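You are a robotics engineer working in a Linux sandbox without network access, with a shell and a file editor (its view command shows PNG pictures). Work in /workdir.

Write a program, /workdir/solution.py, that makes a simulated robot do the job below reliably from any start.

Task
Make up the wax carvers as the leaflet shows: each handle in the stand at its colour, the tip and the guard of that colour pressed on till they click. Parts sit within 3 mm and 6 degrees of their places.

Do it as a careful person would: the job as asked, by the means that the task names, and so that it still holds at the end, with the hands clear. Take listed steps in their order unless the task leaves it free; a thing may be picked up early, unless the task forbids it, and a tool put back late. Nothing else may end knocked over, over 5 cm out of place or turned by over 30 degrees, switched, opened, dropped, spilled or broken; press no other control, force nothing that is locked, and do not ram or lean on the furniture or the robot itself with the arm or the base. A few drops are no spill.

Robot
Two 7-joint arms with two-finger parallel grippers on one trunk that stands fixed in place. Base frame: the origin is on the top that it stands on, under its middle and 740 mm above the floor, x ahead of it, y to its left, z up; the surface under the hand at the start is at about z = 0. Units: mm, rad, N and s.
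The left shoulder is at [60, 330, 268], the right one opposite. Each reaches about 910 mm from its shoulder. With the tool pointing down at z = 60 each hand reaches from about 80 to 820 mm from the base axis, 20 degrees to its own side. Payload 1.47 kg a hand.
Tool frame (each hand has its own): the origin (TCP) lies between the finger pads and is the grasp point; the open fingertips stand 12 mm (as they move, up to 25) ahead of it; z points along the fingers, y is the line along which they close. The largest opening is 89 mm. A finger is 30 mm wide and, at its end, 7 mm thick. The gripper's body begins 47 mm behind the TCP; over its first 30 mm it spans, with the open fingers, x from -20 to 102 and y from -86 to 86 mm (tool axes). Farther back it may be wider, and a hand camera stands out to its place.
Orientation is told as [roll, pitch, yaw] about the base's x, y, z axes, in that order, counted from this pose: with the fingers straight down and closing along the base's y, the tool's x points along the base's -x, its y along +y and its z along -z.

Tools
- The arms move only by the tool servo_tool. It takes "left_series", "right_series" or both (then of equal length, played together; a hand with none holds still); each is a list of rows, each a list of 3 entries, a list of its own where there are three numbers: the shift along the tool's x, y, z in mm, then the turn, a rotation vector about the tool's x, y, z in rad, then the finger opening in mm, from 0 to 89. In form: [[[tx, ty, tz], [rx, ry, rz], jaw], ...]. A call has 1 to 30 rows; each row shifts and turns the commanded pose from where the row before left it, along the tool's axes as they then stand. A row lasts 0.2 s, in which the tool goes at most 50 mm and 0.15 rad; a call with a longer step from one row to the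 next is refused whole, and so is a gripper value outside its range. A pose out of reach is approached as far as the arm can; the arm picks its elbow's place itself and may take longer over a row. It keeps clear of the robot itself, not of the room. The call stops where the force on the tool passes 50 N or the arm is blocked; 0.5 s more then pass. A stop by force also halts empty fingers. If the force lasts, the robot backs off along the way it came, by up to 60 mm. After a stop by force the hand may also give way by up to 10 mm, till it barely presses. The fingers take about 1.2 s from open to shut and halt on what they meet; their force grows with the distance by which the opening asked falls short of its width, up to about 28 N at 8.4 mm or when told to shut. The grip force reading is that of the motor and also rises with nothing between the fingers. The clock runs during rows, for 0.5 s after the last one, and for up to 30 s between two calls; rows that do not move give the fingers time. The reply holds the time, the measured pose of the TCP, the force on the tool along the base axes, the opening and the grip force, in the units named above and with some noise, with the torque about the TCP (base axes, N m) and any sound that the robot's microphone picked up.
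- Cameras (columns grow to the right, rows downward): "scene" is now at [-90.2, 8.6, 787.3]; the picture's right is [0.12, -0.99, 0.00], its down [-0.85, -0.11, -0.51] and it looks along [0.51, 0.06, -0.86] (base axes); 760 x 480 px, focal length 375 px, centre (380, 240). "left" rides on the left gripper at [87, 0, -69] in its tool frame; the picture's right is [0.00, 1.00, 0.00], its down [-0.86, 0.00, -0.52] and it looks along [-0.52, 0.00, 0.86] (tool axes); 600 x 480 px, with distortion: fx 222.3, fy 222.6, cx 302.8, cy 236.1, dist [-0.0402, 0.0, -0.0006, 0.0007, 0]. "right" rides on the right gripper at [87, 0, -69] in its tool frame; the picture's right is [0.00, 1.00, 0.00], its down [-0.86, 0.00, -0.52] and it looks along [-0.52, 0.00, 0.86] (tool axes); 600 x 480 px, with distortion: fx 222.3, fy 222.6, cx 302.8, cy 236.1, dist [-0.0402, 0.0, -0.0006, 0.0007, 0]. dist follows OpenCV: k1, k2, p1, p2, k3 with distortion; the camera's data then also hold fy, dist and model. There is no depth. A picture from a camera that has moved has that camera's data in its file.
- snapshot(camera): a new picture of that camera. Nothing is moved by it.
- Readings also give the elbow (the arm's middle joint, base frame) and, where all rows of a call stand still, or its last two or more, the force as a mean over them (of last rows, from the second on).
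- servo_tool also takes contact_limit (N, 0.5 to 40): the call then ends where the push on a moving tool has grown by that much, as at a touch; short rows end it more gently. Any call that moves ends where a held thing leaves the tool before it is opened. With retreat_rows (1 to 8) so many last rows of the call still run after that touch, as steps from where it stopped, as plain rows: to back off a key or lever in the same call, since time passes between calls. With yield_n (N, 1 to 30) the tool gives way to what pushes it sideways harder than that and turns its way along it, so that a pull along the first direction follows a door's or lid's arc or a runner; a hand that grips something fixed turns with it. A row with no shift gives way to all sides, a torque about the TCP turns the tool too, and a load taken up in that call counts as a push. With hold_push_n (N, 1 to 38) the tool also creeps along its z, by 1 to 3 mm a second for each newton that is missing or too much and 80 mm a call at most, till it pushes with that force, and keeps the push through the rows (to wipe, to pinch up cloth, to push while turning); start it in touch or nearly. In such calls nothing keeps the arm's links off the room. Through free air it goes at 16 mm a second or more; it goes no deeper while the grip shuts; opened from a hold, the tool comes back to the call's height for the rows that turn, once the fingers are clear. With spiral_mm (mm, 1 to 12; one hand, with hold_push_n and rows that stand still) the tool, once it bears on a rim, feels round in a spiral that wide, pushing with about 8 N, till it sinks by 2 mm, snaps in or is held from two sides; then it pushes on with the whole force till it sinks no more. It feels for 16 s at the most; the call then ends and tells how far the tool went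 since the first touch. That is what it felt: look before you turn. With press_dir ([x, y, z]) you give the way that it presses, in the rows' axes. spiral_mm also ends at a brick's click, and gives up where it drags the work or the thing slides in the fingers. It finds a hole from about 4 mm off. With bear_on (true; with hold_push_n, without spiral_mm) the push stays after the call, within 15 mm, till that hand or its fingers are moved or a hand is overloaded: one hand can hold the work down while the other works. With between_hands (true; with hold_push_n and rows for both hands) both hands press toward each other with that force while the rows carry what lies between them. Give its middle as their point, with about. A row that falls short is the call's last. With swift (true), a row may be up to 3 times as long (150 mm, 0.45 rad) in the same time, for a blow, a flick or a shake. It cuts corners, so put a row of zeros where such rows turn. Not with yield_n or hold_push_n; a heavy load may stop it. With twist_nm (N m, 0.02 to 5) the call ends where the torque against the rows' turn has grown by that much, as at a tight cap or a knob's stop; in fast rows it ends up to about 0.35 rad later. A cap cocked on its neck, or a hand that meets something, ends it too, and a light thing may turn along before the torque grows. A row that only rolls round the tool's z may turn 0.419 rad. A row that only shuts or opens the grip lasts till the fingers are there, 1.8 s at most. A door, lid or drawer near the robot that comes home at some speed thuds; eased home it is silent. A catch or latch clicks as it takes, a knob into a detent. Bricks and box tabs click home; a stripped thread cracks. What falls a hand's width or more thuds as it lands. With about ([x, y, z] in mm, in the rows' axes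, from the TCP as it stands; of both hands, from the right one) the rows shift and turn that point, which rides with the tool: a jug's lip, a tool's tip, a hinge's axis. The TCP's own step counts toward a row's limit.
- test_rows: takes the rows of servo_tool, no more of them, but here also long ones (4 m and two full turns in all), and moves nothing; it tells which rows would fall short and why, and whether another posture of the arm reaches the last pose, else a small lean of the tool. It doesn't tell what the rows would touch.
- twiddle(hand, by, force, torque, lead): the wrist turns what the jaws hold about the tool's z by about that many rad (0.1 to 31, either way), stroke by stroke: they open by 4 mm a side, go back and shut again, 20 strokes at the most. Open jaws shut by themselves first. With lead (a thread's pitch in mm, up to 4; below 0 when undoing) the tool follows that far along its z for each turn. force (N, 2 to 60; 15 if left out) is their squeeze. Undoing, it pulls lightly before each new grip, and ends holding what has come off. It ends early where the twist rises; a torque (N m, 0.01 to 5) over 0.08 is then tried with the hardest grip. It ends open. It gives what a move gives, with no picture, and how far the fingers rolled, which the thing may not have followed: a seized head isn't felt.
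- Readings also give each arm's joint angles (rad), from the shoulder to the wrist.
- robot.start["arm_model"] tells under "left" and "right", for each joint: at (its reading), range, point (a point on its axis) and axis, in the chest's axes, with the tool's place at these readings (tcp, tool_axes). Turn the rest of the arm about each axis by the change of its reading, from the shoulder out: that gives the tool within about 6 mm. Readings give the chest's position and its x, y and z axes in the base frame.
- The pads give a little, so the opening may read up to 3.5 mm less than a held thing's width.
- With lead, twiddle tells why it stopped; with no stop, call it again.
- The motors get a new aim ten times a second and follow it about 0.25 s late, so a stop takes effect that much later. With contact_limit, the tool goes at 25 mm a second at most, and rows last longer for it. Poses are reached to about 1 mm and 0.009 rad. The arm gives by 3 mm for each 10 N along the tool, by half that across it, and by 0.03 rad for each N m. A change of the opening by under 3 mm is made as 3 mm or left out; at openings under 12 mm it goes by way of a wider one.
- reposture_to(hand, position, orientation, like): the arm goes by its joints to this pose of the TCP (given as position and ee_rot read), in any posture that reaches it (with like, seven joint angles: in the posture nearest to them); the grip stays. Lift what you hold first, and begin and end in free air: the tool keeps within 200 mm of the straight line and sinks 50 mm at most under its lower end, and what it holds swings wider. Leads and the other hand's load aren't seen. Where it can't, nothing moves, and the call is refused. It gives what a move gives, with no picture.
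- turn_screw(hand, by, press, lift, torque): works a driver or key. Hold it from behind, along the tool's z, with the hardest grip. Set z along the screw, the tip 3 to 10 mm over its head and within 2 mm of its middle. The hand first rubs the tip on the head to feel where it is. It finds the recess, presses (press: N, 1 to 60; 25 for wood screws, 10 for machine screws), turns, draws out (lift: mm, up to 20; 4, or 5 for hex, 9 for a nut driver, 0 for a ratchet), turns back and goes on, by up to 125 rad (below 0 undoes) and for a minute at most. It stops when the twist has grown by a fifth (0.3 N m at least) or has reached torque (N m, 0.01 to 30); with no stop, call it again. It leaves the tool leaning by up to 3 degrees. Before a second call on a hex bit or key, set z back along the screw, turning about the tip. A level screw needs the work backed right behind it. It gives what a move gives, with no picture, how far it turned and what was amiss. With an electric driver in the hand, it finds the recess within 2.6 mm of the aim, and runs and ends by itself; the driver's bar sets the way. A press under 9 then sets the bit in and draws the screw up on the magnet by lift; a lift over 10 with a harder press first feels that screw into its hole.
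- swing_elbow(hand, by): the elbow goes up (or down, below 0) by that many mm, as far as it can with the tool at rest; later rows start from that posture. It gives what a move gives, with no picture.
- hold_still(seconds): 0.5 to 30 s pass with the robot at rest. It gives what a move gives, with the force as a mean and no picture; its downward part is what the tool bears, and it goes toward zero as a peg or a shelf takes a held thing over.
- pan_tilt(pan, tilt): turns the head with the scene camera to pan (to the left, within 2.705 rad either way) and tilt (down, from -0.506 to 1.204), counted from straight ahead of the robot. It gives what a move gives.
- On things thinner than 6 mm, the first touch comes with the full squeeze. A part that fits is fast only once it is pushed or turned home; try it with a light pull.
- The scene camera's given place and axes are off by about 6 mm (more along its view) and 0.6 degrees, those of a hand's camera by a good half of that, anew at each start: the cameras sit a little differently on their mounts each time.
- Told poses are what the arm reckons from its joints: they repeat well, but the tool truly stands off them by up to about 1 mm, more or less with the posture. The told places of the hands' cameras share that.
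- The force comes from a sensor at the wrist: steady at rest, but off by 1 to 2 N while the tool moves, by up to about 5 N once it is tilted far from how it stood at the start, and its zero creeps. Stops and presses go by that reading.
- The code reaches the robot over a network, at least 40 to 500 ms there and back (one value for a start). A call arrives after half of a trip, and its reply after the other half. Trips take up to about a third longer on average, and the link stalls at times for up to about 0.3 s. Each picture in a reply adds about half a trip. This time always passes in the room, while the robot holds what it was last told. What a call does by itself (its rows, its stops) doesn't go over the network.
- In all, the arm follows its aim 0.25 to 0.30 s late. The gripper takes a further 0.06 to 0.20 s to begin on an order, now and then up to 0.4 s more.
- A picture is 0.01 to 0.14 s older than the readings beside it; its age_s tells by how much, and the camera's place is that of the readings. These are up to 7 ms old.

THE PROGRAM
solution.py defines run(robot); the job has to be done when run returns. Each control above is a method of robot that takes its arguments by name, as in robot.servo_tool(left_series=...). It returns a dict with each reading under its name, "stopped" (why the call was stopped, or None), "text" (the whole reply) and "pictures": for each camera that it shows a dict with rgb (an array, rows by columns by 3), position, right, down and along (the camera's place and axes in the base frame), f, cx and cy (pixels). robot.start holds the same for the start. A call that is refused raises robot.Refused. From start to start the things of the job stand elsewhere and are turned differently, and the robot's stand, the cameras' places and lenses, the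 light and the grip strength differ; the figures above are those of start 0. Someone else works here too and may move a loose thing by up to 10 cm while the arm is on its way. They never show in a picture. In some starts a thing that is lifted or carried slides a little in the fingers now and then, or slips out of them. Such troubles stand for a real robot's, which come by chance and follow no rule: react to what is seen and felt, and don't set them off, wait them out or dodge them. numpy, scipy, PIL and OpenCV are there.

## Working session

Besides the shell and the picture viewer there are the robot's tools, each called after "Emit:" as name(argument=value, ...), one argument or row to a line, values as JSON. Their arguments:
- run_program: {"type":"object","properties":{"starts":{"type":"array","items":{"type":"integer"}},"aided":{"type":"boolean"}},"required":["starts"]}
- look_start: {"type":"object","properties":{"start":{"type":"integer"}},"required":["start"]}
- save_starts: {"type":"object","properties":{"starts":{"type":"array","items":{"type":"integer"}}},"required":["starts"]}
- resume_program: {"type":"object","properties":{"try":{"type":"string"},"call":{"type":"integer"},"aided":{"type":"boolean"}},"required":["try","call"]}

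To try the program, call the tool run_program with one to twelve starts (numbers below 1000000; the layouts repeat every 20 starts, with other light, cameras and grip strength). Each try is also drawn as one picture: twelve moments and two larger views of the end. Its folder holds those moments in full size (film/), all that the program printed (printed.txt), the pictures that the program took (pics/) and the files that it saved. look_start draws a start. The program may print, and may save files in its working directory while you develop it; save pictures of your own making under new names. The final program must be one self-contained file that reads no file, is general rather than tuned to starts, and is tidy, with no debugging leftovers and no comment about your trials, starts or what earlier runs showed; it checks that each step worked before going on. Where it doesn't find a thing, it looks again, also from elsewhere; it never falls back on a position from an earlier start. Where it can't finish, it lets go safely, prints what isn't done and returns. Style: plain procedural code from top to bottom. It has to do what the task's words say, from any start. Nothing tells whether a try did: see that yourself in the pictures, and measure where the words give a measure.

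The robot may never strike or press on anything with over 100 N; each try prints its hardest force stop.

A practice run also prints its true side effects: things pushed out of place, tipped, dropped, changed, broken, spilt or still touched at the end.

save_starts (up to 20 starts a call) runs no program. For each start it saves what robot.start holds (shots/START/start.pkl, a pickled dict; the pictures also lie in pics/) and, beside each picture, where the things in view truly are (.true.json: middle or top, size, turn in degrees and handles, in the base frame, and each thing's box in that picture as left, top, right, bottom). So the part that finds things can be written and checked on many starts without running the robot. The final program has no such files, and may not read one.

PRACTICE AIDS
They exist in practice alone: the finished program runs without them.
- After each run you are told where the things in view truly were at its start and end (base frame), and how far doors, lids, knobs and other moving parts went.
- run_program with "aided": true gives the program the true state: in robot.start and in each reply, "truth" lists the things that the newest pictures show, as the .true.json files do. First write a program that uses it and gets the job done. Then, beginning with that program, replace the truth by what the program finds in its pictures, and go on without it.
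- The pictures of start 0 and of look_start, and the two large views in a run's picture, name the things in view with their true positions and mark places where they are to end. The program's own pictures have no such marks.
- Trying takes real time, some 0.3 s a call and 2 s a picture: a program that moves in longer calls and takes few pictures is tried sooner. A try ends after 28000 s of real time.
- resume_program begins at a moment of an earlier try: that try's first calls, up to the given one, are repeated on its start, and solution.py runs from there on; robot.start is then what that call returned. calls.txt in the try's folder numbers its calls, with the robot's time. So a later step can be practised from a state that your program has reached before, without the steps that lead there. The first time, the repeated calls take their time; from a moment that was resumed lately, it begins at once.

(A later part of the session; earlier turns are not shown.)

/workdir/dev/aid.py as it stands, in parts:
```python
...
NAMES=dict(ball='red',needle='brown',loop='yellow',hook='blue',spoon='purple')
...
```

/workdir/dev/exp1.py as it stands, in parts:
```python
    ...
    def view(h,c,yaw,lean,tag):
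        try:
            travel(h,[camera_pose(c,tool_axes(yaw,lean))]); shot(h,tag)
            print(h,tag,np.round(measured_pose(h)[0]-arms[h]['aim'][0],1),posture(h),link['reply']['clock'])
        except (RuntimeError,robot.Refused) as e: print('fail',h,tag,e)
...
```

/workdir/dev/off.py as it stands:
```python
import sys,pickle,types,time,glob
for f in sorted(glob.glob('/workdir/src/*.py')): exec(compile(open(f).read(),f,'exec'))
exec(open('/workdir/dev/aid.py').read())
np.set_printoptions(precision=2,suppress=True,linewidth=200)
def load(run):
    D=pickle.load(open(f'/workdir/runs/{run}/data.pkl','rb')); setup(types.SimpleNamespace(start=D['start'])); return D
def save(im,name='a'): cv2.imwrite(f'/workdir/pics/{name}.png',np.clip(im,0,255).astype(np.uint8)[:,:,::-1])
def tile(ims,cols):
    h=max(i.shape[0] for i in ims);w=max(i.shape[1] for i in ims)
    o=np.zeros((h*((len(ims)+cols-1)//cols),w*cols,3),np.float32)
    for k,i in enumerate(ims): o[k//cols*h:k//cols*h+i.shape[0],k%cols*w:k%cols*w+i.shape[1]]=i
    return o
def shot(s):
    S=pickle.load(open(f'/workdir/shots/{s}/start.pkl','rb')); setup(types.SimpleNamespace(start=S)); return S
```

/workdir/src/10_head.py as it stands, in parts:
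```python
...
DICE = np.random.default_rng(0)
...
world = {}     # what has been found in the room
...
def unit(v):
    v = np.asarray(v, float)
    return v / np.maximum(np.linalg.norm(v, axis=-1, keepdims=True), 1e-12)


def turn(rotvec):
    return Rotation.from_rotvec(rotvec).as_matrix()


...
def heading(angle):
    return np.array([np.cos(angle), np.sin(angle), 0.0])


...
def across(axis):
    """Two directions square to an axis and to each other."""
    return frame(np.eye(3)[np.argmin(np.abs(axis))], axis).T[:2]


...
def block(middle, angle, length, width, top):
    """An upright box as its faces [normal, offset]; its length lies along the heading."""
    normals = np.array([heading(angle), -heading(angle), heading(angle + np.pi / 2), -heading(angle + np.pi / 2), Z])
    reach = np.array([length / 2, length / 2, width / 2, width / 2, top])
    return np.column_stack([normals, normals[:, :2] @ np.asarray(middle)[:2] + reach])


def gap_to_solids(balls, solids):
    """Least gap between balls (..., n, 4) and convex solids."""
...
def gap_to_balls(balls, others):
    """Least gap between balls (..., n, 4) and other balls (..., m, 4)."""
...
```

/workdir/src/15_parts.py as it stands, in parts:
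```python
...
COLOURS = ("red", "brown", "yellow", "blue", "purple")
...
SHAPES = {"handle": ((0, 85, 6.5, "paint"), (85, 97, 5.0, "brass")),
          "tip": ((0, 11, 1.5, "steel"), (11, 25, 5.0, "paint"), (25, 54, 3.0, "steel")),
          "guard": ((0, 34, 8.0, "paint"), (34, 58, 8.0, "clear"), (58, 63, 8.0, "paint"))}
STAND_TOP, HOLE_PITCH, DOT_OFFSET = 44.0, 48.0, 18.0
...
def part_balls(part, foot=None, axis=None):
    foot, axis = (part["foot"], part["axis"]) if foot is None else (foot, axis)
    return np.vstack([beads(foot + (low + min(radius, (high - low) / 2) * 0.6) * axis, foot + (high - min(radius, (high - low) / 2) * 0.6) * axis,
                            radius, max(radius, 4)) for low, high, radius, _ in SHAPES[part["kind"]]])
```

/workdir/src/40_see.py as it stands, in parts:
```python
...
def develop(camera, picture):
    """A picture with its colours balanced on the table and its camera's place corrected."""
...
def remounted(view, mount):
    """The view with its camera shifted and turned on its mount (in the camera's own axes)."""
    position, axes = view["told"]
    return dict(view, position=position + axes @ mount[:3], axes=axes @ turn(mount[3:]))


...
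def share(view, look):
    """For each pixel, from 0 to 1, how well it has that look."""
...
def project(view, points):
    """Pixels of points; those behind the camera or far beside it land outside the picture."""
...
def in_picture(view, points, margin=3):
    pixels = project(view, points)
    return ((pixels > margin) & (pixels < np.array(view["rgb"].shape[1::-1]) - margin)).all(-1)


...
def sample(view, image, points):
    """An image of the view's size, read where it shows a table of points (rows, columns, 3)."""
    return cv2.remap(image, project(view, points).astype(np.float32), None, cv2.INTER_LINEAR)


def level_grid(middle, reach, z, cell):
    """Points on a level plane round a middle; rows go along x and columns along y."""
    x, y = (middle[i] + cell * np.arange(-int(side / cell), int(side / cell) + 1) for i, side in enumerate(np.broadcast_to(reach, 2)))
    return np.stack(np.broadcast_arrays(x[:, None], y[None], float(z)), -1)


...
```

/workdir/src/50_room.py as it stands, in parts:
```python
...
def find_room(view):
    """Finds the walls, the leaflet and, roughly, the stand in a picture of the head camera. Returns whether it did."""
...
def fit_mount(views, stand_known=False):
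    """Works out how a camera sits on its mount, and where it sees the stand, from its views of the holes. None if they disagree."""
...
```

Emit:
run_program(
  starts=[24,25,26,30,31,32,33,34,35,36,37,38],
  aided=true,
)

```text
start 24: the program ran to its end; ended at 82 s after 83 calls; force stops 0; side effects: none; picture: runs/015_start24/film.png
truly, at the start (base frame, mm): needle carver handle middle [301.0, 290.0, 23.0], turned -60.0 degrees; spoon carver handle middle [247.0, 383.0, 23.0], turned -60.0 degrees; ball carver handle middle [319.0, 259.0, 23.0], turned -60.0 degrees; hook carver handle middle [265.0, 353.0, 23.0], turned -60.0 degrees; loop carver handle middle [283.0, 321.0, 23.0], turned -60.0 degrees; needle tip middle [261.0, -316.0, 36.0], turned -108.0 degrees; tip guard middle [495.0, -245.0, 8.0], turned -42.0 degrees; spoon tip middle [237.0, -392.0, 36.0], turned -108.0 degrees; tip guard middle [452.0, -274.0, 8.0], turned 19.0 degrees; ball tip middle [286.0, -240.0, 34.0], turned -108.0 degrees; tip guard middle [394.0, -285.0, 44.0], turned -84.0 degrees; hook tip middle [249.0, -354.0, 36.0], turned -108.0 degrees; tip guard middle [467.0, -380.0, 8.0], turned 163.0 degrees; loop tip middle [274.0, -278.0, 36.0], turned -108.0 degrees; tip guard middle [472.0, -201.0, 8.0], turned 160.0 degrees; carver set leaflet middle [528.0, 79.0, 133.0], turned -88.0 degrees
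truly, at the end (base frame, mm): needle carver handle middle [301.0, 290.0, 23.0], turned -60.0 degrees; spoon carver handle middle [247.0, 383.0, 23.0], turned -60.0 degrees; ball carver handle middle [319.0, 259.0, 23.0], turned -60.0 degrees; hook carver handle middle [265.0, 353.0, 23.0], turned -60.0 degrees; loop carver handle middle [283.0, 321.0, 23.0], turned -60.0 degrees; tip guard middle [495.0, -245.0, 8.0], turned -42.0 degrees; spoon tip middle [237.0, -392.0, 36.0], turned -108.0 degrees; tip guard middle [452.0, -274.0, 8.0], turned 19.0 degrees; tip guard middle [394.0, -285.0, 44.0], turned -84.0 degrees; hook tip middle [249.0, -354.0, 36.0], turned -108.0 degrees; tip guard middle [467.0, -380.0, 8.0], turned 163.0 degrees; tip guard middle [472.0, -201.0, 8.0], turned 160.0 degrees
left [ 2.95e+02 -1.00e-01  4.40e+01] [ 2.446e+00  2.160e+00  2.149e+00 -3.000e-03 -1.000e-03 -2.000e-03] (4, array([0.11135739, 0.24731112, 0.33819497]))
right [295.1   0.4  44. ] [ 2.895 -1.117  2.804 -0.005  0.005 -0.003] (4, array([0.09999286, 0.17160146, 0.29081862]))
5 5 5

start 25: the program ran to its end; ended at 85 s after 68 calls; force stops 0; side effects: none; picture: runs/015_start25/film.png
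truly, at the start (base frame, mm): needle carver handle middle [281.0, 248.0, 23.0], turned -83.0 degrees; spoon carver handle middle [268.0, 355.0, 23.0], turned -83.0 degrees; ball carver handle middle [285.0, 212.0, 23.0], turned -83.0 degrees; hook carver handle middle [272.0, 320.0, 23.0], turned -83.0 degrees; loop carver handle middle [276.0, 284.0, 23.0], turned -83.0 degrees; tip guard middle [309.0, -90.0, 8.0], turned -65.0 degrees; tip guard middle [401.0, -239.0, 8.0], turned 65.0 degrees; tip guard middle [204.0, -170.0, 8.0], turned 11.0 degrees; tip guard middle [390.0, -297.0, 8.0], turned 137.0 degrees; tip guard middle [254.0, -104.0, 44.0], turned -78.0 degrees; carver set leaflet middle [504.0, 115.0, 133.0], turned -89.0 degrees; guard board middle [271.0, -183.0, 14.0], turned -78.0 degrees; handle rest middle [271.0, 283.0, 11.0], turned -83.0 degrees; tip block middle [113.0, -157.0, 10.0], turned -66.0 degrees
truly, at the end (base frame, mm): needle carver handle middle [281.0, 248.0, 23.0], turned -83.0 degrees; spoon carver handle middle [268.0, 355.0, 23.0], turned -83.0 degrees; ball carver handle middle [285.0, 212.0, 23.0], turned -83.0 degrees; hook carver handle middle [272.0, 320.0, 23.0], turned -83.0 degrees; loop carver handle middle [276.0, 284.0, 23.0], turned -83.0 degrees; tip guard middle [309.0, -90.0, 8.0], turned -65.0 degrees; tip guard middle [401.0, -239.0, 8.0], turned 65.0 degrees; tip guard middle [204.0, -170.0, 8.0], turned 11.0 degrees; tip guard middle [390.0, -297.0, 8.0], turned 137.0 degrees; tip guard middle [254.0, -104.0, 44.0], turned -78.0 degrees
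left [194.6  49.8  44. ] [-2.284 -0.612  2.819 -0.005 -0.     0.004] (4, array([0.08992382, 0.20446404, 0.42831001]))
right [194.4  49.8  44. ] [ 2.032  1.43   2.81  -0.005  0.007 -0.004] (4, array([0.14360428, 0.23715621, 0.55580655]))
5 5 5

start 26: the program ran to its end; ended at 82 s after 63 calls; force stops 0; side effects: none; picture: runs/015_start26/film.png
truly, at the start (base frame, mm): needle carver handle middle [205.0, 221.0, 23.0], turned -113.0 degrees; spoon carver handle middle [248.0, 320.0, 23.0], turned -113.0 degrees; ball carver handle middle [191.0, 188.0, 23.0], turned -113.0 degrees; hook carver handle middle [234.0, 288.0, 23.0], turned -113.0 degrees; loop carver handle middle [219.0, 254.0, 23.0], turned -113.0 degrees; needle tip middle [159.0, -284.0, 36.0], turned -92.0 degrees; tip guard middle [307.0, -190.0, 8.0], turned 111.0 degrees; spoon tip middle [156.0, -364.0, 36.0], turned -92.0 degrees; tip guard middle [344.0, -307.0, 8.0], turned 33.0 degrees; ball tip middle [161.0, -204.0, 34.0], turned -92.0 degrees; tip guard middle [186.0, -318.0, 8.0], turned -3.0 degrees; hook tip middle [157.0, -324.0, 36.0], turned -92.0 degrees; tip guard middle [286.0, -396.0, 8.0], turned -23.0 degrees; loop tip middle [160.0, -244.0, 36.0], turned -92.0 degrees; tip guard middle [279.0, -109.0, 8.0], turned -159.0 degrees; carver set leaflet middle [462.0, -9.0, 133.0], turned -93.0 degrees
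truly, at the end (base frame, mm): needle carver handle middle [205.0, 221.0, 23.0], turned -113.0 degrees; spoon carver handle middle [248.0, 320.0, 23.0], turned -113.0 degrees; ball carver handle middle [191.0, 188.0, 23.0], turned -113.0 degrees; hook carver handle middle [234.0, 288.0, 23.0], turned -113.0 degrees; loop carver handle middle [219.0, 254.0, 23.0], turned -113.0 degrees; needle tip middle [159.0, -284.0, 36.0], turned -92.0 degrees; tip guard middle [307.0, -190.0, 8.0], turned 111.0 degrees; tip guard middle [344.0, -307.0, 8.0], turned 33.0 degrees; ball tip middle [161.0, -204.0, 34.0], turned -92.0 degrees; tip guard middle [186.0, -318.0, 8.0], turned -3.0 degrees; tip guard middle [286.0, -396.0, 8.0], turned -23.0 degrees; loop tip middle [160.0, -244.0, 36.0], turned -92.0 degrees; tip guard middle [279.0, -109.0, 8.0], turned -159.0 degrees
left [145.   -0.4  44. ] [-1.094e+00 -6.128e+00  5.436e+00 -3.000e-03  0.000e+00  2.000e-03] (4, array([0.1814835 , 0.32381001, 0.64227755]))
right [145.4   0.2  44. ] [ 2.9630e+00 -4.9510e+00  1.1331e+01  2.0000e-03  4.0000e-03 -3.0000e-03] (4, array([0.17425061, 0.34658927, 0.70422391]))
5 5 5

start 30: the program ran to its end; ended at 93 s after 53 calls; force stops 0; side effects: none; picture: runs/015_start30/film.png
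truly, at the start (base frame, mm): needle carver handle middle [401.0, 325.0, 23.0], turned -65.0 degrees; spoon carver handle middle [355.0, 423.0, 23.0], turned -65.0 degrees; ball carver handle middle [417.0, 293.0, 23.0], turned -65.0 degrees; hook carver handle middle [370.0, 391.0, 23.0], turned -65.0 degrees; loop carver handle middle [386.0, 358.0, 23.0], turned -65.0 degrees; needle tip middle [231.0, -214.0, 36.0], turned -54.0 degrees; tip guard middle [495.0, -187.0, 8.0], turned -23.0 degrees; spoon tip middle [279.0, -278.0, 36.0], turned -54.0 degrees; tip guard middle [346.0, -188.0, 8.0], turned -156.0 degrees; ball tip middle [184.0, -149.0, 34.0], turned -54.0 degrees; tip guard middle [475.0, -229.0, 8.0], turned -123.0 degrees; hook tip middle [255.0, -246.0, 36.0], turned -54.0 degrees; tip guard middle [457.0, -343.0, 8.0], turned 14.0 degrees; loop tip middle [208.0, -182.0, 36.0], turned -54.0 degrees; tip guard middle [477.0, -151.0, 8.0], turned -15.0 degrees; guard board middle [393.0, -151.0, 14.0], turned -83.0 degrees
truly, at the end (base frame, mm): needle carver handle middle [401.0, 325.0, 23.0], turned -65.0 degrees; spoon carver handle middle [355.0, 423.0, 23.0], turned -65.0 degrees; ball carver handle middle [417.0, 293.0, 23.0], turned -65.0 degrees; hook carver handle middle [370.0, 391.0, 23.0], turned -65.0 degrees; loop carver handle middle [386.0, 358.0, 23.0], turned -65.0 degrees; tip guard middle [495.0, -187.0, 8.0], turned -23.0 degrees; spoon tip middle [279.0, -278.0, 36.0], turned -54.0 degrees; tip guard middle [346.0, -188.0, 8.0], turned -156.0 degrees; ball tip middle [184.0, -149.0, 34.0], turned -54.0 degrees; tip guard middle [475.0, -229.0, 8.0], turned -123.0 degrees; hook tip middle [255.0, -246.0, 36.0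], turned -54.0 degrees; tip guard middle [457.0, -343.0, 8.0], turned 14.0 degrees; loop tip middle [208.0, -182.0, 36.0], turned -54.0 degrees; tip guard middle [477.0, -151.0, 8.0], turned -15.0 degrees
left [294.9  49.7  44. ] [ 2.708e+00  1.383e+00 -3.232e+00 -6.000e-03  3.000e-03  1.000e-03] (4, array([0.12700151, 0.21137846, 0.34941487]))
right [294.9  50.5  44. ] [-1.314e+00 -1.090e-01 -5.070e-01  1.000e-03  9.000e-03 -6.000e-03] (4, array([0.12999032, 0.19207289, 0.37632793]))
5 5 5

start 31: the program ran to its end; ended at 70 s after 51 calls; force stops 0; side effects: none; picture: runs/015_start31/film.png
truly, at the start (base frame, mm): needle carver handle middle [374.0, 262.0, 23.0], turned -95.0 degrees; spoon carver handle middle [384.0, 369.0, 23.0], turned -95.0 degrees; ball carver handle middle [370.0, 226.0, 23.0], turned -95.0 degrees; hook carver handle middle [380.0, 334.0, 23.0], turned -95.0 degrees; loop carver handle middle [377.0, 298.0, 23.0], turned -95.0 degrees; needle tip middle [200.0, -263.0, 36.0], turned -72.0 degrees; tip guard middle [452.0, -156.0, 8.0], turned -69.0 degrees; spoon tip middle [224.0, -340.0, 36.0], turned -72.0 degrees; tip guard middle [402.0, -265.0, 8.0], turned 66.0 degrees; ball tip middle [175.0, -187.0, 34.0], turned -72.0 degrees; tip guard middle [463.0, -210.0, 8.0], turned 28.0 degrees; hook tip middle [212.0, -301.0, 36.0], turned -72.0 degrees; tip guard middle [463.0, -350.0, 8.0], turned 133.0 degrees; loop tip middle [188.0, -225.0, 36.0], turned -72.0 degrees; tip guard middle [427.0, -89.0, 8.0], turned 0.0 degrees; guard board middle [343.0, -253.0, 14.0], turned -70.0 degrees
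truly, at the end (base frame, mm): needle carver handle middle [374.0, 262.0, 23.0], turned -95.0 degrees; spoon carver handle middle [384.0, 369.0, 23.0], turned -95.0 degrees; ball carver handle middle [370.0, 226.0, 23.0], turned -95.0 degrees; hook carver handle middle [380.0, 334.0, 23.0], turned -95.0 degrees; loop carver handle middle [377.0, 298.0, 23.0], turned -95.0 degrees; tip guard middle [452.0, -156.0, 8.0], turned -69.0 degrees; tip guard middle [402.0, -265.0, 8.0], turned 66.0 degrees; tip guard middle [463.0, -210.0, 8.0], turned 28.0 degrees; tip guard middle [463.0, -350.0, 8.0], turned 133.0 degrees; tip guard middle [427.0, -89.0, 8.0], turned 0.0 degrees
left [295.4  49.8  44. ] [-1.450e-01  2.226e+00  7.781e+00 -3.000e-03 -4.000e-03 -6.000e-03] (4, array([0.07796467, 0.15858835, 0.24071169]))
right [295.   49.7  44. ] [ 6.890e-01 -3.246e+00  5.092e+00 -2.000e-03 -2.000e-03 -4.000e-03] (4, array([0.10196211, 0.16420046, 0.26415345]))
5 5 5

start 32: the program ran to its end; ended at 75 s after 51 calls; force stops 0; side effects: none; picture: runs/015_start32/film.png
truly, at the start (base frame, mm): needle carver handle middle [257.0, 300.0, 23.0], turned -57.0 degrees; spoon carver handle middle [197.0, 390.0, 23.0], turned -57.0 degrees; ball carver handle middle [276.0, 270.0, 23.0], turned -57.0 degrees; hook carver handle middle [216.0, 361.0, 23.0], turned -57.0 degrees; loop carver handle middle [237.0, 330.0, 23.0], turned -57.0 degrees; needle tip middle [238.0, -143.0, 36.0], turned -66.0 degrees; tip guard middle [423.0, -216.0, 8.0], turned 62.0 degrees; spoon tip middle [271.0, -216.0, 36.0], turned -66.0 degrees; tip guard middle [377.0, -319.0, 44.0], turned -78.0 degrees; ball tip middle [205.0, -70.0, 34.0], turned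 -66.0 degrees; tip guard middle [427.0, -261.0, 8.0], turned -50.0 degrees; hook tip middle [254.0, -179.0, 36.0], turned -66.0 degrees; tip guard middle [424.0, -335.0, 8.0], turned 30.0 degrees; loop tip middle [221.0, -106.0, 36.0], turned -66.0 degrees; tip guard middle [405.0, -58.0, 8.0], turned 64.0 degrees; carver set leaflet middle [578.0, 146.0, 133.0], turned -79.0 degrees
truly, at the end (base frame, mm): needle carver handle middle [257.0, 300.0, 23.0], turned -57.0 degrees; spoon carver handle middle [197.0, 390.0, 23.0], turned -57.0 degrees; ball carver handle middle [276.0, 270.0, 23.0], turned -57.0 degrees; hook carver handle middle [216.0, 361.0, 23.0], turned -57.0 degrees; loop carver handle middle [237.0, 330.0, 23.0], turned -57.0 degrees; needle tip middle [238.0, -143.0, 36.0], turned -66.0 degrees; tip guard middle [423.0, -216.0, 8.0], turned 62.0 degrees; spoon tip middle [271.0, -216.0, 36.0], turned -66.0 degrees; tip guard middle [377.0, -319.0, 44.0], turned -78.0 degrees; ball tip middle [205.0, -70.0, 34.0], turned -66.0 degrees; tip guard middle [427.0, -261.0, 8.0], turned -50.0 degrees; hook tip middle [254.0, -179.0, 36.0], turned -66.0 degrees; tip guard middle [424.0, -335.0, 8.0], turned 30.0 degrees; loop tip middle [221.0, -106.0, 36.0], turned -66.0 degrees; tip guard middle [405.0, -58.0, 8.0], turned 64.0 degrees
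left [295.4  50.   44. ] [-0.127  1.646 -0.714 -0.005  0.005 -0.007] (4, array([0.10027974, 0.23298141, 0.32865358]))
right [295.2  50.4  44. ] [-2.394e+00  1.140e+00  3.248e+00  1.000e-03  2.000e-03 -3.000e-03] (4, array([0.10369708, 0.15350976, 0.39316486]))
5 5 5

start 33: the program ran to its end; ended at 75 s after 51 calls; force stops 0; side effects: none; picture: runs/015_start33/film.png
truly, at the start (base frame, mm): needle carver handle middle [377.0, 248.0, 23.0], turned -119.0 degrees; spoon carver handle middle [429.0, 343.0, 23.0], turned -119.0 degrees; ball carver handle middle [360.0, 217.0, 23.0], turned -119.0 degrees; hook carver handle middle [412.0, 312.0, 23.0], turned -119.0 degrees; loop carver handle middle [394.0, 280.0, 23.0], turned -119.0 degrees; needle tip middle [257.0, -275.0, 36.0], turned -128.0 degrees; tip guard middle [392.0, -199.0, 20.0], turned 144.0 degrees; spoon tip middle [208.0, -338.0, 36.0], turned -128.0 degrees; tip guard middle [495.0, -222.0, 8.0], turned 54.0 degrees; ball tip middle [306.0, -211.0, 34.0], turned -128.0 degrees; tip guard middle [404.0, -289.0, 19.0], turned -96.0 degrees; hook tip middle [233.0, -306.0, 36.0], turned -128.0 degrees; tip guard middle [455.0, -303.0, 15.0], turned 74.0 degrees; loop tip middle [282.0, -243.0, 36.0], turned -128.0 degrees; tip guard middle [486.0, -36.0, 8.0], turned 25.0 degrees; carver set leaflet middle [613.0, 112.0, 133.0], turned -89.0 degrees
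truly, at the end (base frame, mm): needle carver handle middle [377.0, 248.0, 23.0], turned -119.0 degrees; spoon carver handle middle [429.0, 343.0, 23.0], turned -119.0 degrees; ball carver handle middle [360.0, 217.0, 23.0], turned -119.0 degrees; hook carver handle middle [412.0, 312.0, 23.0], turned -119.0 degrees; loop carver handle middle [394.0, 280.0, 23.0], turned -119.0 degrees; tip guard middle [392.0, -199.0, 20.0], turned 144.0 degrees; tip guard middle [495.0, -222.0, 8.0], turned 54.0 degrees; tip guard middle [404.0, -289.0, 19.0], turned -96.0 degrees; tip guard middle [455.0, -303.0, 15.0], turned 74.0 degrees; tip guard middle [486.0, -36.0, 8.0], turned 25.0 degrees
left [294.7  50.4  44. ] [-3.680e-01 -2.017e+00  5.804e+00  2.000e-03  1.000e-03  5.000e-03] (4, array([0.10255704, 0.17090489, 0.27355228]))
right [293.9  51.   44. ] [-7.440e-01 -2.171e+00 -1.861e+00 -1.000e-03 -4.000e-03  0.000e+00] (4, array([0.10180949, 0.13287231, 0.22660085]))
5 5 5

start 34: the program ran to its end; ended at 78 s after 54 calls; force stops 0; side effects: none; picture: runs/015_start34/film.png
truly, at the start (base frame, mm): needle carver handle middle [278.0, 305.0, 23.0], turned -98.0 degrees; spoon carver handle middle [293.0, 412.0, 23.0], turned -98.0 degrees; ball carver handle middle [272.0, 269.0, 23.0], turned -98.0 degrees; hook carver handle middle [288.0, 377.0, 23.0], turned -98.0 degrees; loop carver handle middle [283.0, 340.0, 23.0], turned -98.0 degrees; needle tip middle [244.0, -186.0, 36.0], turned -75.0 degrees; tip guard middle [431.0, -166.0, 8.0], turned 163.0 degrees; spoon tip middle [265.0, -263.0, 36.0], turned -75.0 degrees; tip guard middle [491.0, -214.0, 8.0], turned -48.0 degrees; ball tip middle [223.0, -109.0, 34.0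], turned -75.0 degrees; tip guard middle [378.0, -238.0, 20.0], turned -126.0 degrees; hook tip middle [254.0, -225.0, 36.0], turned -75.0 degrees; tip guard middle [467.0, -347.0, 8.0], turned 8.0 degrees; loop tip middle [234.0, -148.0, 36.0], turned -75.0 degrees; tip guard middle [466.0, -178.0, 8.0], turned -167.0 degrees; guard board middle [369.0, -252.0, 14.0], turned -94.0 degrees
truly, at the end (base frame, mm): needle carver handle middle [278.0, 305.0, 23.0], turned -98.0 degrees; spoon carver handle middle [293.0, 412.0, 23.0], turned -98.0 degrees; ball carver handle middle [272.0, 269.0, 23.0], turned -98.0 degrees; hook carver handle middle [288.0, 377.0, 23.0], turned -98.0 degrees; loop carver handle middle [283.0, 340.0, 23.0], turned -98.0 degrees; tip guard middle [431.0, -166.0, 8.0], turned 163.0 degrees; tip guard middle [491.0, -214.0, 8.0], turned -48.0 degrees; tip guard middle [378.0, -238.0, 20.0], turned -126.0 degrees; tip guard middle [467.0, -347.0, 8.0], turned 8.0 degrees; tip guard middle [466.0, -178.0, 8.0], turned -167.0 degrees
left [295.2  50.1  44. ] [ 4.270e-01 -7.260e-01  7.877e+00  0.000e+00  3.000e-03 -0.000e+00] (4, array([0.0977248 , 0.16095742, 0.22800571]))
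right [295.1  49.3  44. ] [ 2.390e-01 -2.440e-01  4.698e+00 -2.000e-03  5.000e-03 -5.000e-03] (4, array([0.08463954, 0.18826304, 0.40281548]))
5 5 5

start 35: the program ran to its end; ended at 70 s after 51 calls; force stops 0; side effects: none; picture: runs/015_start35/film.png
truly, at the start (base frame, mm): needle carver handle middle [343.0, 293.0, 23.0], turned -82.0 degrees; spoon carver handle middle [328.0, 400.0, 23.0], turned -82.0 degrees; ball carver handle middle [348.0, 257.0, 23.0], turned -82.0 degrees; hook carver handle middle [333.0, 365.0, 23.0], turned -82.0 degrees; loop carver handle middle [338.0, 328.0, 23.0], turned -82.0 degrees; needle tip middle [215.0, -264.0, 36.0], turned -86.0 degrees; tip guard middle [383.0, -134.0, 8.0], turned 64.0 degrees; spoon tip middle [221.0, -344.0, 36.0], turned -86.0 degrees; tip guard middle [470.0, -238.0, 8.0], turned -16.0 degrees; ball tip middle [210.0, -184.0, 34.0], turned -86.0 degrees; tip guard middle [311.0, -240.0, 8.0], turned 135.0 degrees; hook tip middle [218.0, -304.0, 36.0], turned -86.0 degrees; tip guard middle [492.0, -315.0, 8.0], turned 55.0 degrees; loop tip middle [213.0, -224.0, 36.0], turned -86.0 degrees; tip guard middle [428.0, -106.0, 8.0], turned -39.0 degrees; carver set leaflet middle [609.0, 107.0, 133.0], turned -88.0 degrees
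truly, at the end (base frame, mm): needle carver handle middle [343.0, 293.0, 23.0], turned -82.0 degrees; spoon carver handle middle [328.0, 400.0, 23.0], turned -82.0 degrees; ball carver handle middle [348.0, 257.0, 23.0], turned -82.0 degrees; hook carver handle middle [333.0, 365.0, 23.0], turned -82.0 degrees; loop carver handle middle [338.0, 328.0, 23.0], turned -82.0 degrees; tip guard middle [383.0, -134.0, 8.0], turned 64.0 degrees; tip guard middle [470.0, -238.0, 8.0], turned -16.0 degrees; tip guard middle [311.0, -240.0, 8.0], turned 135.0 degrees; tip guard middle [492.0, -315.0, 8.0], turned 55.0 degrees; tip guard middle [428.0, -106.0, 8.0], turned -39.0 degrees
left [295.   50.2  44. ] [-1.243e+00 -3.327e+00  1.907e+00 -2.000e-03  6.000e-03 -3.000e-03] (4, array([0.08833226, 0.14008908, 0.26386913]))
right [294.8  50.5  44. ] [-3.169e+00 -3.770e-01 -2.882e+00 -6.000e-03  7.000e-03 -1.000e-03] (4, array([0.11281163, 0.1614214 , 0.23789822]))
5 5 5

start 36: the program ran to its end; ended at 69 s after 52 calls; force stops 0; side effects: none; picture: runs/015_start36/film.png
truly, at the start (base frame, mm): needle carver handle middle [282.0, 191.0, 23.0], turned -57.0 degrees; spoon carver handle middle [223.0, 282.0, 23.0], turned -57.0 degrees; ball carver handle middle [302.0, 161.0, 23.0], turned -57.0 degrees; hook carver handle middle [243.0, 253.0, 23.0], turned -57.0 degrees; loop carver handle middle [263.0, 222.0, 23.0], turned -57.0 degrees; needle tip middle [194.0, -362.0, 36.0], turned -87.0 degrees; tip guard middle [266.0, -86.0, 8.0], turned 96.0 degrees; spoon tip middle [198.0, -442.0, 36.0], turned -87.0 degrees; tip guard middle [361.0, -383.0, 8.0], turned 84.0 degrees; ball tip middle [190.0, -282.0, 34.0], turned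 -87.0 degrees; tip guard middle [240.0, -172.0, 8.0], turned -168.0 degrees; hook tip middle [196.0, -402.0, 36.0], turned -87.0 degrees; tip guard middle [265.0, -279.0, 44.0], turned -103.0 degrees; loop tip middle [192.0, -322.0, 36.0], turned -87.0 degrees; tip guard middle [350.0, -141.0, 8.0], turned 8.0 degrees; carver set leaflet middle [493.0, -50.0, 133.0], turned -93.0 degrees
truly, at the end (base frame, mm): needle carver handle middle [282.0, 191.0, 23.0], turned -57.0 degrees; spoon carver handle middle [223.0, 282.0, 23.0], turned -57.0 degrees; ball carver handle middle [302.0, 161.0, 23.0], turned -57.0 degrees; hook carver handle middle [243.0, 253.0, 23.0], turned -57.0 degrees; loop carver handle middle [263.0, 222.0, 23.0], turned -57.0 degrees; tip guard middle [266.0, -86.0, 8.0], turned 96.0 degrees; tip guard middle [361.0, -383.0, 8.0], turned 84.0 degrees; tip guard middle [240.0, -172.0, 8.0], turned -168.0 degrees; tip guard middle [265.0, -279.0, 44.0], turned -103.0 degrees; tip guard middle [350.0, -141.0, 8.0], turned 8.0 degrees
left [195.4 -50.5  44. ] [-1.090e+00 -3.312e+00  3.004e+00 -1.000e-03  4.000e-03  1.000e-03] (4, array([0.18176779, 0.30163091, 0.63651283]))
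right [195.  -50.1  44. ] [ 2.222e+00  1.969e+00  6.257e+00 -6.000e-03  8.000e-03 -6.000e-03] (4, array([0.10122879, 0.19114808, 0.41660672]))
5 5 5

start 37: the program ran to its end; ended at 95 s after 55 calls; force stops 0; side effects: none; picture: runs/015_start37/film.png
truly, at the start (base frame, mm): needle carver handle middle [305.0, 314.0, 23.0], turned -104.0 degrees; spoon carver handle middle [331.0, 418.0, 23.0], turned -104.0 degrees; ball carver handle middle [296.0, 279.0, 23.0], turned -104.0 degrees; hook carver handle middle [323.0, 384.0, 23.0], turned -104.0 degrees; loop carver handle middle [314.0, 349.0, 23.0], turned -104.0 degrees; needle tip middle [189.0, -195.0, 36.0], turned -58.0 degrees; tip guard middle [481.0, -191.0, 8.0], turned 145.0 degrees; spoon tip middle [231.0, -263.0, 36.0], turned -58.0 degrees; tip guard middle [468.0, -249.0, 8.0], turned 61.0 degrees; ball tip middle [147.0, -127.0, 34.0], turned -58.0 degrees; tip guard middle [444.0, -243.0, 8.0], turned -31.0 degrees; hook tip middle [210.0, -229.0, 36.0], turned -58.0 degrees; tip guard middle [432.0, -350.0, 8.0], turned -23.0 degrees; loop tip middle [168.0, -161.0, 36.0], turned -58.0 degrees; tip guard middle [463.0, -94.0, 8.0], turned 113.0 degrees; guard board middle [392.0, -237.0, 14.0], turned -84.0 degrees
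truly, at the end (base frame, mm): needle carver handle middle [305.0, 314.0, 23.0], turned -104.0 degrees; spoon carver handle middle [331.0, 418.0, 23.0], turned -104.0 degrees; ball carver handle middle [296.0, 279.0, 23.0], turned -104.0 degrees; hook carver handle middle [323.0, 384.0, 23.0], turned -104.0 degrees; loop carver handle middle [314.0, 349.0, 23.0], turned -104.0 degrees; tip guard middle [481.0, -191.0, 8.0], turned 145.0 degrees; spoon tip middle [231.0, -263.0, 36.0], turned -58.0 degrees; tip guard middle [468.0, -249.0, 8.0], turned 61.0 degrees; ball tip middle [147.0, -127.0, 34.0], turned -58.0 degrees; tip guard middle [444.0, -243.0, 8.0], turned -31.0 degrees; hook tip middle [210.0, -229.0, 36.0], turned -58.0 degrees; tip guard middle [432.0, -350.0, 8.0], turned -23.0 degrees; loop tip middle [168.0, -161.0, 36.0], turned -58.0 degrees; tip guard middle [463.0, -94.0, 8.0], turned 113.0 degrees
left [294.8  49.9  44. ] [-2.960e-01  3.015e+00 -3.404e+00 -4.000e-03 -4.000e-03 -3.000e-03] (4, array([0.10315628, 0.18220108, 0.30500207]))
right [294.8  49.3  44. ] [ 9.120e-01 -2.710e+00  1.076e+00 -1.000e-03  0.000e+00 -0.000e+00] (4, array([0.11860416, 0.21673382, 0.31527062]))
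5 5 5

start 38: the program ran to its end; ended at 72 s after 52 calls; force stops 0; side effects: none; picture: runs/015_start38/film.png
truly, at the start (base frame, mm): needle carver handle middle [307.0, 325.0, 23.0], turned -87.0 degrees; spoon carver handle middle [302.0, 433.0, 23.0], turned -87.0 degrees; ball carver handle middle [309.0, 289.0, 23.0], turned -87.0 degrees; hook carver handle middle [304.0, 398.0, 23.0], turned -87.0 degrees; loop carver handle middle [306.0, 361.0, 23.0], turned -87.0 degrees; needle tip middle [131.0, -141.0, 36.0], turned -64.0 degrees; tip guard middle [349.0, -107.0, 8.0], turned -64.0 degrees; spoon tip middle [166.0, -213.0, 36.0], turned -64.0 degrees; tip guard middle [311.0, -327.0, 14.0], turned -34.0 degrees; ball tip middle [97.0, -69.0, 34.0], turned -64.0 degrees; tip guard middle [237.0, -237.0, 8.0], turned -171.0 degrees; hook tip middle [148.0, -177.0, 36.0], turned -64.0 degrees; tip guard middle [227.0, -362.0, 8.0], turned 177.0 degrees; loop tip middle [114.0, -105.0, 36.0], turned -64.0 degrees; tip guard middle [289.0, -92.0, 8.0], turned 150.0 degrees; carver set leaflet middle [501.0, 34.0, 133.0], turned -89.0 degrees
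truly, at the end (base frame, mm): needle carver handle middle [307.0, 325.0, 23.0], turned -87.0 degrees; spoon carver handle middle [302.0, 433.0, 23.0], turned -87.0 degrees; ball carver handle middle [309.0, 289.0, 23.0], turned -87.0 degrees; hook carver handle middle [304.0, 398.0, 23.0], turned -87.0 degrees; loop carver handle middle [306.0, 361.0, 23.0], turned -87.0 degrees; needle tip middle [131.0, -141.0, 36.0], turned -64.0 degrees; tip guard middle [349.0, -107.0, 8.0], turned -64.0 degrees; spoon tip middle [166.0, -213.0, 36.0], turned -64.0 degrees; tip guard middle [311.0, -327.0, 14.0], turned -34.0 degrees; ball tip middle [97.0, -69.0, 34.0], turned -64.0 degrees; tip guard middle [237.0, -237.0, 8.0], turned -171.0 degrees; hook tip middle [148.0, -177.0, 36.0], turned -64.0 degrees; tip guard middle [227.0, -362.0, 8.0], turned 177.0 degrees; loop tip middle [114.0, -105.0, 36.0], turned -64.0 degrees; tip guard middle [289.0, -92.0, 8.0], turned 150.0 degrees
left [195.9  49.5  44. ] [-2.014e+00  4.550e-01  4.499e+00  0.000e+00  4.000e-03 -1.000e-03] (4, array([0.06103533, 0.11458521, 0.26072239]))
right [194.3  49.9  44. ] [ 2.870e-01 -2.024e+00  6.939e+00  1.000e-03  1.300e-02 -8.000e-03] (4, array([0.16056958, 0.29296664, 0.54994156]))
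5 5 5
```

```bash
cd /workdir && rm -rf runs/014_start24 runs/014_start25 runs/014_start26 && cat > src/60_find.py <<'E'


# ---------------------------------------------------------------- finding the parts

def outline_match(view, part, feet, axes, band):
    """For each guessed pose of a part, how much of its coloured outline the view shows, from 0 to 1."""
    shape, contrasts = SHAPES[part["kind"]], []
    feet, axes = feet[:, None], axes[:, None]
    for index, (low, high, radius, look) in enumerate(shape):
        if look not in ("paint", "brass"):
            continue
        count = int(np.clip((high - low) / 4.5, 2, 9))
        arc = np.linspace(-0.7, 0.7, 5)
        along = np.r_[np.tile(np.linspace(low + 1.5, high - 1.5, count), 2), np.repeat([low, high], 5)][:, None]
        aside = np.r_[np.repeat([-1, 1], count), arc, arc][:, None]
        end = np.r_[np.zeros(2 * count), np.repeat([-1, 1], 5)][:, None]
        centres = feet + along * axes
        reach = np.linalg.norm(centres - view["position"], axis=-1, keepdims=True)
        ray = (centres - view["position"]) / reach
        facing = (ray * axes).sum(-1, keepdims=True)
        side = unit(np.cross(axes, ray))
        onward, near = np.cross(ray, side), np.cross(axes, side)
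        at_window = (part["kind"] == "guard") & (end == (1 if index == 0 else -1))
        depth = np.sqrt(1 - aside ** 2)
        points = centres + radius * (aside * side + depth * near * np.where(at_window, 1, np.sign(end * facing)))
        normals = unit(aside * side * np.where(at_window, 0, np.where(end == 0, 1, np.abs(facing))) + end * depth * onward)
        width = np.maximum(band, 1.1 * reach / view["matrix"][0, 0])
        image = share(view, part["colour"] if look == "paint" else look)
        inside = sample(view, image, points - normals * np.minimum(width, np.where(end == 0, 0.7 * radius, (high - low) / 2)))
        outside = points + normals * width
        contrasts.append(np.maximum(inside - sample(view, image, outside), 0) * in_picture(view, outside, 1))
    return np.hstack(contrasts).mean(1)


def painted_middle(part):
    low, high, _, _ = next(length for length in SHAPES[part["kind"]] if length[3] == "paint")
    return part["foot"] + part["axis"] * (low + high) / 2


def sharpness(view, place):
    """Pixels per mm at a place; nothing where the view doesn't show it."""
    return in_picture(view, place, 8) * view["matrix"][0, 0] / np.linalg.norm(place - view["position"], axis=-1)


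def refine(part, views, shifts, tilts, pivot=None, tries=160):
    """The part moved to where it best fits the views. Shifts and tilts are the ways it may be off, each by about that much."""
    pivot = painted_middle(part) if pivot is None else pivot
    ways = np.array([[*shift, 0, 0, 0] for shift in shifts] + [[0, 0, 0, *tilt] for tilt in tilts])
    weights = np.array([sharpness(view, pivot) for view in views]) + 1e-6
    mean, spread, band = np.zeros(len(ways)), np.eye(len(ways)), np.linalg.norm(shifts, axis=1).max() * 0.7

    def posed(amounts):
        turns = turn(amounts @ ways[:, 3:])
        return pivot + amounts @ ways[:, :3] + turns @ (part["foot"] - pivot), turns @ part["axis"]
    for _ in range(10):
        amounts = DICE.multivariate_normal(mean, spread, tries)
        scores = weights @ [outline_match(view, part, *posed(amounts), band) for view in views] / weights.sum()
        best = amounts[np.argsort(0.004 * (amounts ** 2).sum(1) - scores)[:tries // 8]]
        spread = 0.3 * spread + 0.7 * (best - mean).T @ (best - mean) / len(best)
        mean, band = best.mean(0), band * 0.72
    feet, axes = posed(mean[None])
    matches = np.array([outline_match(view, part, feet, axes, 1.5)[0] for view in views])
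    return dict(part, foot=feet[0], axis=axes[0], match=np.sort(matches)[-2:].mean(), matches=matches)


def colour_spots(views, colour, middle, reach):
    """Places near the table at which several views agree on a colour, the clearest first."""
    grid = np.array([level_grid(middle, reach, z, 3) for z in (7, 18, 29, STAND_TOP + 7)])
    seen = [np.array([sample(view, share(view, colour), level) for level in grid]) for view in views]
    weights = [sharpness(view, grid) for view in views]
    votes = sum(s * w for s, w in zip(seen, weights)) / (sum(weights) + 0.3)
    votes *= (sum(s > 0.4 for s in seen) >= 2) * (gap_to_solids(np.insert(grid, 3, 0, -1)[..., None, :], fixtures()) > 2)
    votes = ndimage.uniform_filter(votes, (1, 2, 2))
    peaks = (votes == ndimage.maximum_filter(votes, (7, 5, 5))) & (votes > 0.12)
    return grid[peaks][np.argsort(-votes[peaks])]


def fixtures():
    return [world["solids"][name] for name in ("stand", "leaflet", "back wall", "left wall") if name in world["solids"]]


def search(part, views, middle, reach):
    """The best fit of a loose part within reach of a place, or None."""
    others = [part_balls(other) for other in world["parts"].values()
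              if other["colour"] == part["colour"] and other["kind"] != part["kind"] and "foot" in other and not other.get("hand")]
    others = np.vstack([np.zeros((0, 4))] + others)
    spots_seen = colour_spots(views, part["colour"], middle, reach)
    spots_seen = spots_seen[gap_to_balls(np.insert(spots_seen, 3, 0, -1)[:, None], others) > 4][:14]
    low, high, radius, _ = next(length for length in SHAPES[part["kind"]] if length[3] == "paint")
    axes = np.array([heading(angle) for angle in np.arange(0, 2 * np.pi, np.pi / 16)] + [Z])
    steps = np.linspace(low + 4, high - 4, int((high - low) / 5))
    axes, steps = np.repeat(axes, len(steps), 0), np.tile(steps, len(axes))[:, None]
    guesses = []
    for spot in spots_seen:
        near = sorted(views, key=lambda view: -sharpness(view, spot))[:5]
        feet = spot - steps * axes
        scores = np.sort([outline_match(view, part, feet, axes, 4) for view in near], axis=0)[-3:].mean(0) * (feet[:, 2] > -4)
        best = scores.argmax()
        flipped = np.argmax(scores * (axes @ axes[best] < 0.5))
        guesses += [(scores[i], near, dict(part, foot=feet[i], axis=axes[i])) for i in (best, flipped)]
    fits = [refine(guess, near, 5 * np.eye(3), 0.14 * across(guess["axis"]), tries=96)
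            for _, near, guess in sorted(guesses, key=lambda guess: -guess[0])[:6]]
    fits = [fit for fit in fits if gap_to_balls(np.r_[painted_middle(fit), 0][None], others) > 1]
    return max(fits, key=lambda fit: fit["match"], default=None), fits
E
cat >> dev/off.py <<'E'
RUNS=sorted(p.split('/')[-1] for p in glob.glob('/workdir/runs/01[45]_start*'))
RUNS=sorted(RUNS,key=lambda r:int(r.split('start')[1]))
def scene(run,tags=('parked','stand','survey')):
    D=load(run); world['mounts']=D['mounts']
    v=develop('scene',D['data'][0]['pic']); find_room(v); world['stand']=D['stand']
    f=fit_mount([v],True)
    if f is not None: world['mounts']['scene']=f[3:]; find_room(remounted(v,f[3:]))
    else: print('no scene fit')
    world['stand']=D['stand']; world['solids']['stand']=block(D['stand']['middle'],D['stand']['angle'],254,64,STAND_TOP)
    V=[dict(develop(d['cam'],d['pic']),tag=d['tag']) for d in D['data'] if d['tag'] in tags]
    T={}
    for d in D['data']:
        for t in d['truth']: T[(t['name'],tuple(t['centre']))]=t
    world['parts']={(k,c):dict(kind=k,colour=c) for k in SHAPES for c in COLOURS}
    return D,V,list(T.values())
LEN=dict(handle=97,tip=54,guard=63)
def error(p,T):
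    c=p['foot']+p['axis']*(LEN[p['kind']]-4*(p['kind']=='tip' and p['colour']=='red'))/2
    key={'handle':'carver handle','tip':' tip','guard':'tip guard'}[p['kind']]
    cand=[t for t in T if t['name'].endswith(key) and (p['kind']=='guard' or NAMES[t['name'].split()[0]]==p['colour'])]
    t=min(cand,key=lambda t:np.linalg.norm(c-t['centre']))
    return c-t['centre'],t
E
cat > dev/t_find.py <<'E'
exec(open('/workdir/dev/off.py').read())
for run in [r for r in RUNS if r.split('start')[1] in sys.argv[1:]]:
    D,V,T=scene(run); t0=time.time()
    for k in ('handle','guard','tip'):
        out=[]
        for c in COLOURS:
            p=world['parts'][k,c]; f,fits=search(p,V,(300,0),(330,600))
            if f is None: out.append(f'{c}: none'); continue
            p.update(f); e,t=error(p,T)
            other=[g['match'] for g in fits if np.linalg.norm(g['foot']-f['foot'])>12]
            out.append(f"{c[:3]} {f['match']:.2f}/{max(other,default=0):.2f} e{np.linalg.norm(e):.1f} az{f['axis'][2]:.2f}"+(f" ax{f['axis'][0]:.1f}" if k=='handle' else ''))
        print(run[-2:],k,' | '.join(out))
    print('   time',round(time.time()-t0,1))
E
python3 dev/t_find.py 20 21 26
```

```text
20 handle red 0.65/0.59 e0.8 az0.04 ax1.0 | bro 0.60/0.46 e1.9 az0.05 ax1.0 | yel 0.52/0.49 e3.6 az-0.09 ax-1.0 | blu 0.63/0.49 e1.1 az0.02 ax1.0 | pur 0.49/0.39 e2.3 az0.05 ax1.0
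20 guard red 0.62/0.38 e1.2 az-0.03 | bro 0.66/0.40 e2.4 az0.00 | yel 0.64/0.47 e1.3 az-0.05 | blu 0.90/0.55 e1.6 az-0.10 | pur 0.63/0.40 e1.1 az0.04
20 tip red 0.90/0.78 e2.9 az0.91 | bro 0.99/0.79 e344.8 az0.88 | yel 0.69/0.66 e434.3 az-0.03 | blu 0.72/0.68 e244.9 az0.98 | pur 0.71/0.70 e730.3 az0.14
   time 22.8
21 handle red 0.78/0.63 e2.6 az-0.05 ax0.9 | bro 0.74/0.62 e2.9 az-0.08 ax0.9 | yel 0.62/0.49 e1.7 az-0.04 ax0.9 | blu 0.57/0.53 e2.2 az-0.04 ax0.9 | pur 0.56/0.47 e17.0 az0.20 ax1.0
21 guard red 0.62/0.47 e1.3 az-0.12 | bro 0.62/0.50 e0.4 az-0.31 | yel 0.59/0.47 e2.5 az-0.01 | blu 0.82/0.53 e2.0 az-0.09 | pur 0.58/0.45 e1.6 az0.06
21 tip red 0.88/0.88 e8.5 az0.32 | bro 1.00/0.95 e349.6 az0.90 | yel 0.60/0.59 e137.7 az0.97 | blu 0.57/0.56 e495.3 az-0.32 | pur 0.69/0.69 e579.6 az0.27
   time 22.2
26 handle red 0.75/0.51 e0.6 az0.06 ax0.9 | bro 0.57/0.53 e2.2 az0.05 ax0.9 | yel 0.52/0.51 e3.1 az0.09 ax0.9 | blu 0.55/0.45 e0.9 az0.02 ax0.9 | pur 0.46/0.34 e1.2 az0.06 ax0.9
26 guard red 0.77/0.53 e1.9 az-0.03 | bro 0.50/0.36 e2.3 az0.00 | yel 0.71/0.43 e0.7 az-0.01 | blu 0.82/0.58 e1.7 az-0.05 | pur 0.58/0.55 e0.4 az-0.06
26 tip red 0.97/0.96 e10.0 az0.30 | bro 0.85/0.80 e4.4 az0.96 | yel 0.47/0.47 e432.7 az0.07 | blu 0.71/0.71 e564.6 az0.22 | pur 0.75/0.71 e412.9 az0.97
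   time 21.3
```

```bash
cd /workdir && cat > /tmp/a.py <<'E'
exec(open('/workdir/dev/off.py').read())
D,V,T=scene('014_start20',('parked','stand','survey','close'))
PAL=dict(red=(255,0,0),brown=(140,70,20),yellow=(255,255,0),blue=(0,60,255),purple=(200,0,255),wood=(90,90,90),table=(0,50,0))
def cls(v): return sum(share(v,k)[...,None]*np.array(c) for k,c in PAL.items())
def crop(v,p,r):
    u=project(v,np.array(p,float)).astype(int); s=int(r*sharpness(v,np.array(p,float)))
    if s==0: return None
    f=lambda im: cv2.resize(cv2.getRectSubPix(im.astype(np.float32),(2*s,2*s),(float(u[0]),float(u[1]))),(300,300),interpolation=cv2.INTER_NEAREST)
    return np.vstack([f(v['rgb']),f(cls(v))])
tip=[t['centre'] for t in T if t['name']=='needle tip'][0]; h=[t['centre'] for t in T if t['name']=='loop carver handle'][0]
a=[crop(v,tip,100) for v in V if v['camera']!='left']; a=[x for x in a if x is not None]
b=[crop(v,h,90) for v in V if v['camera']=='left']; b=[x for x in b if x is not None]
print(len(a),len(b))
save(tile([a[0],a[2],a[5],a[6],a[-1]]+b[-5:],5))
E
python3 /tmp/a.py
```

```text
14 7
```

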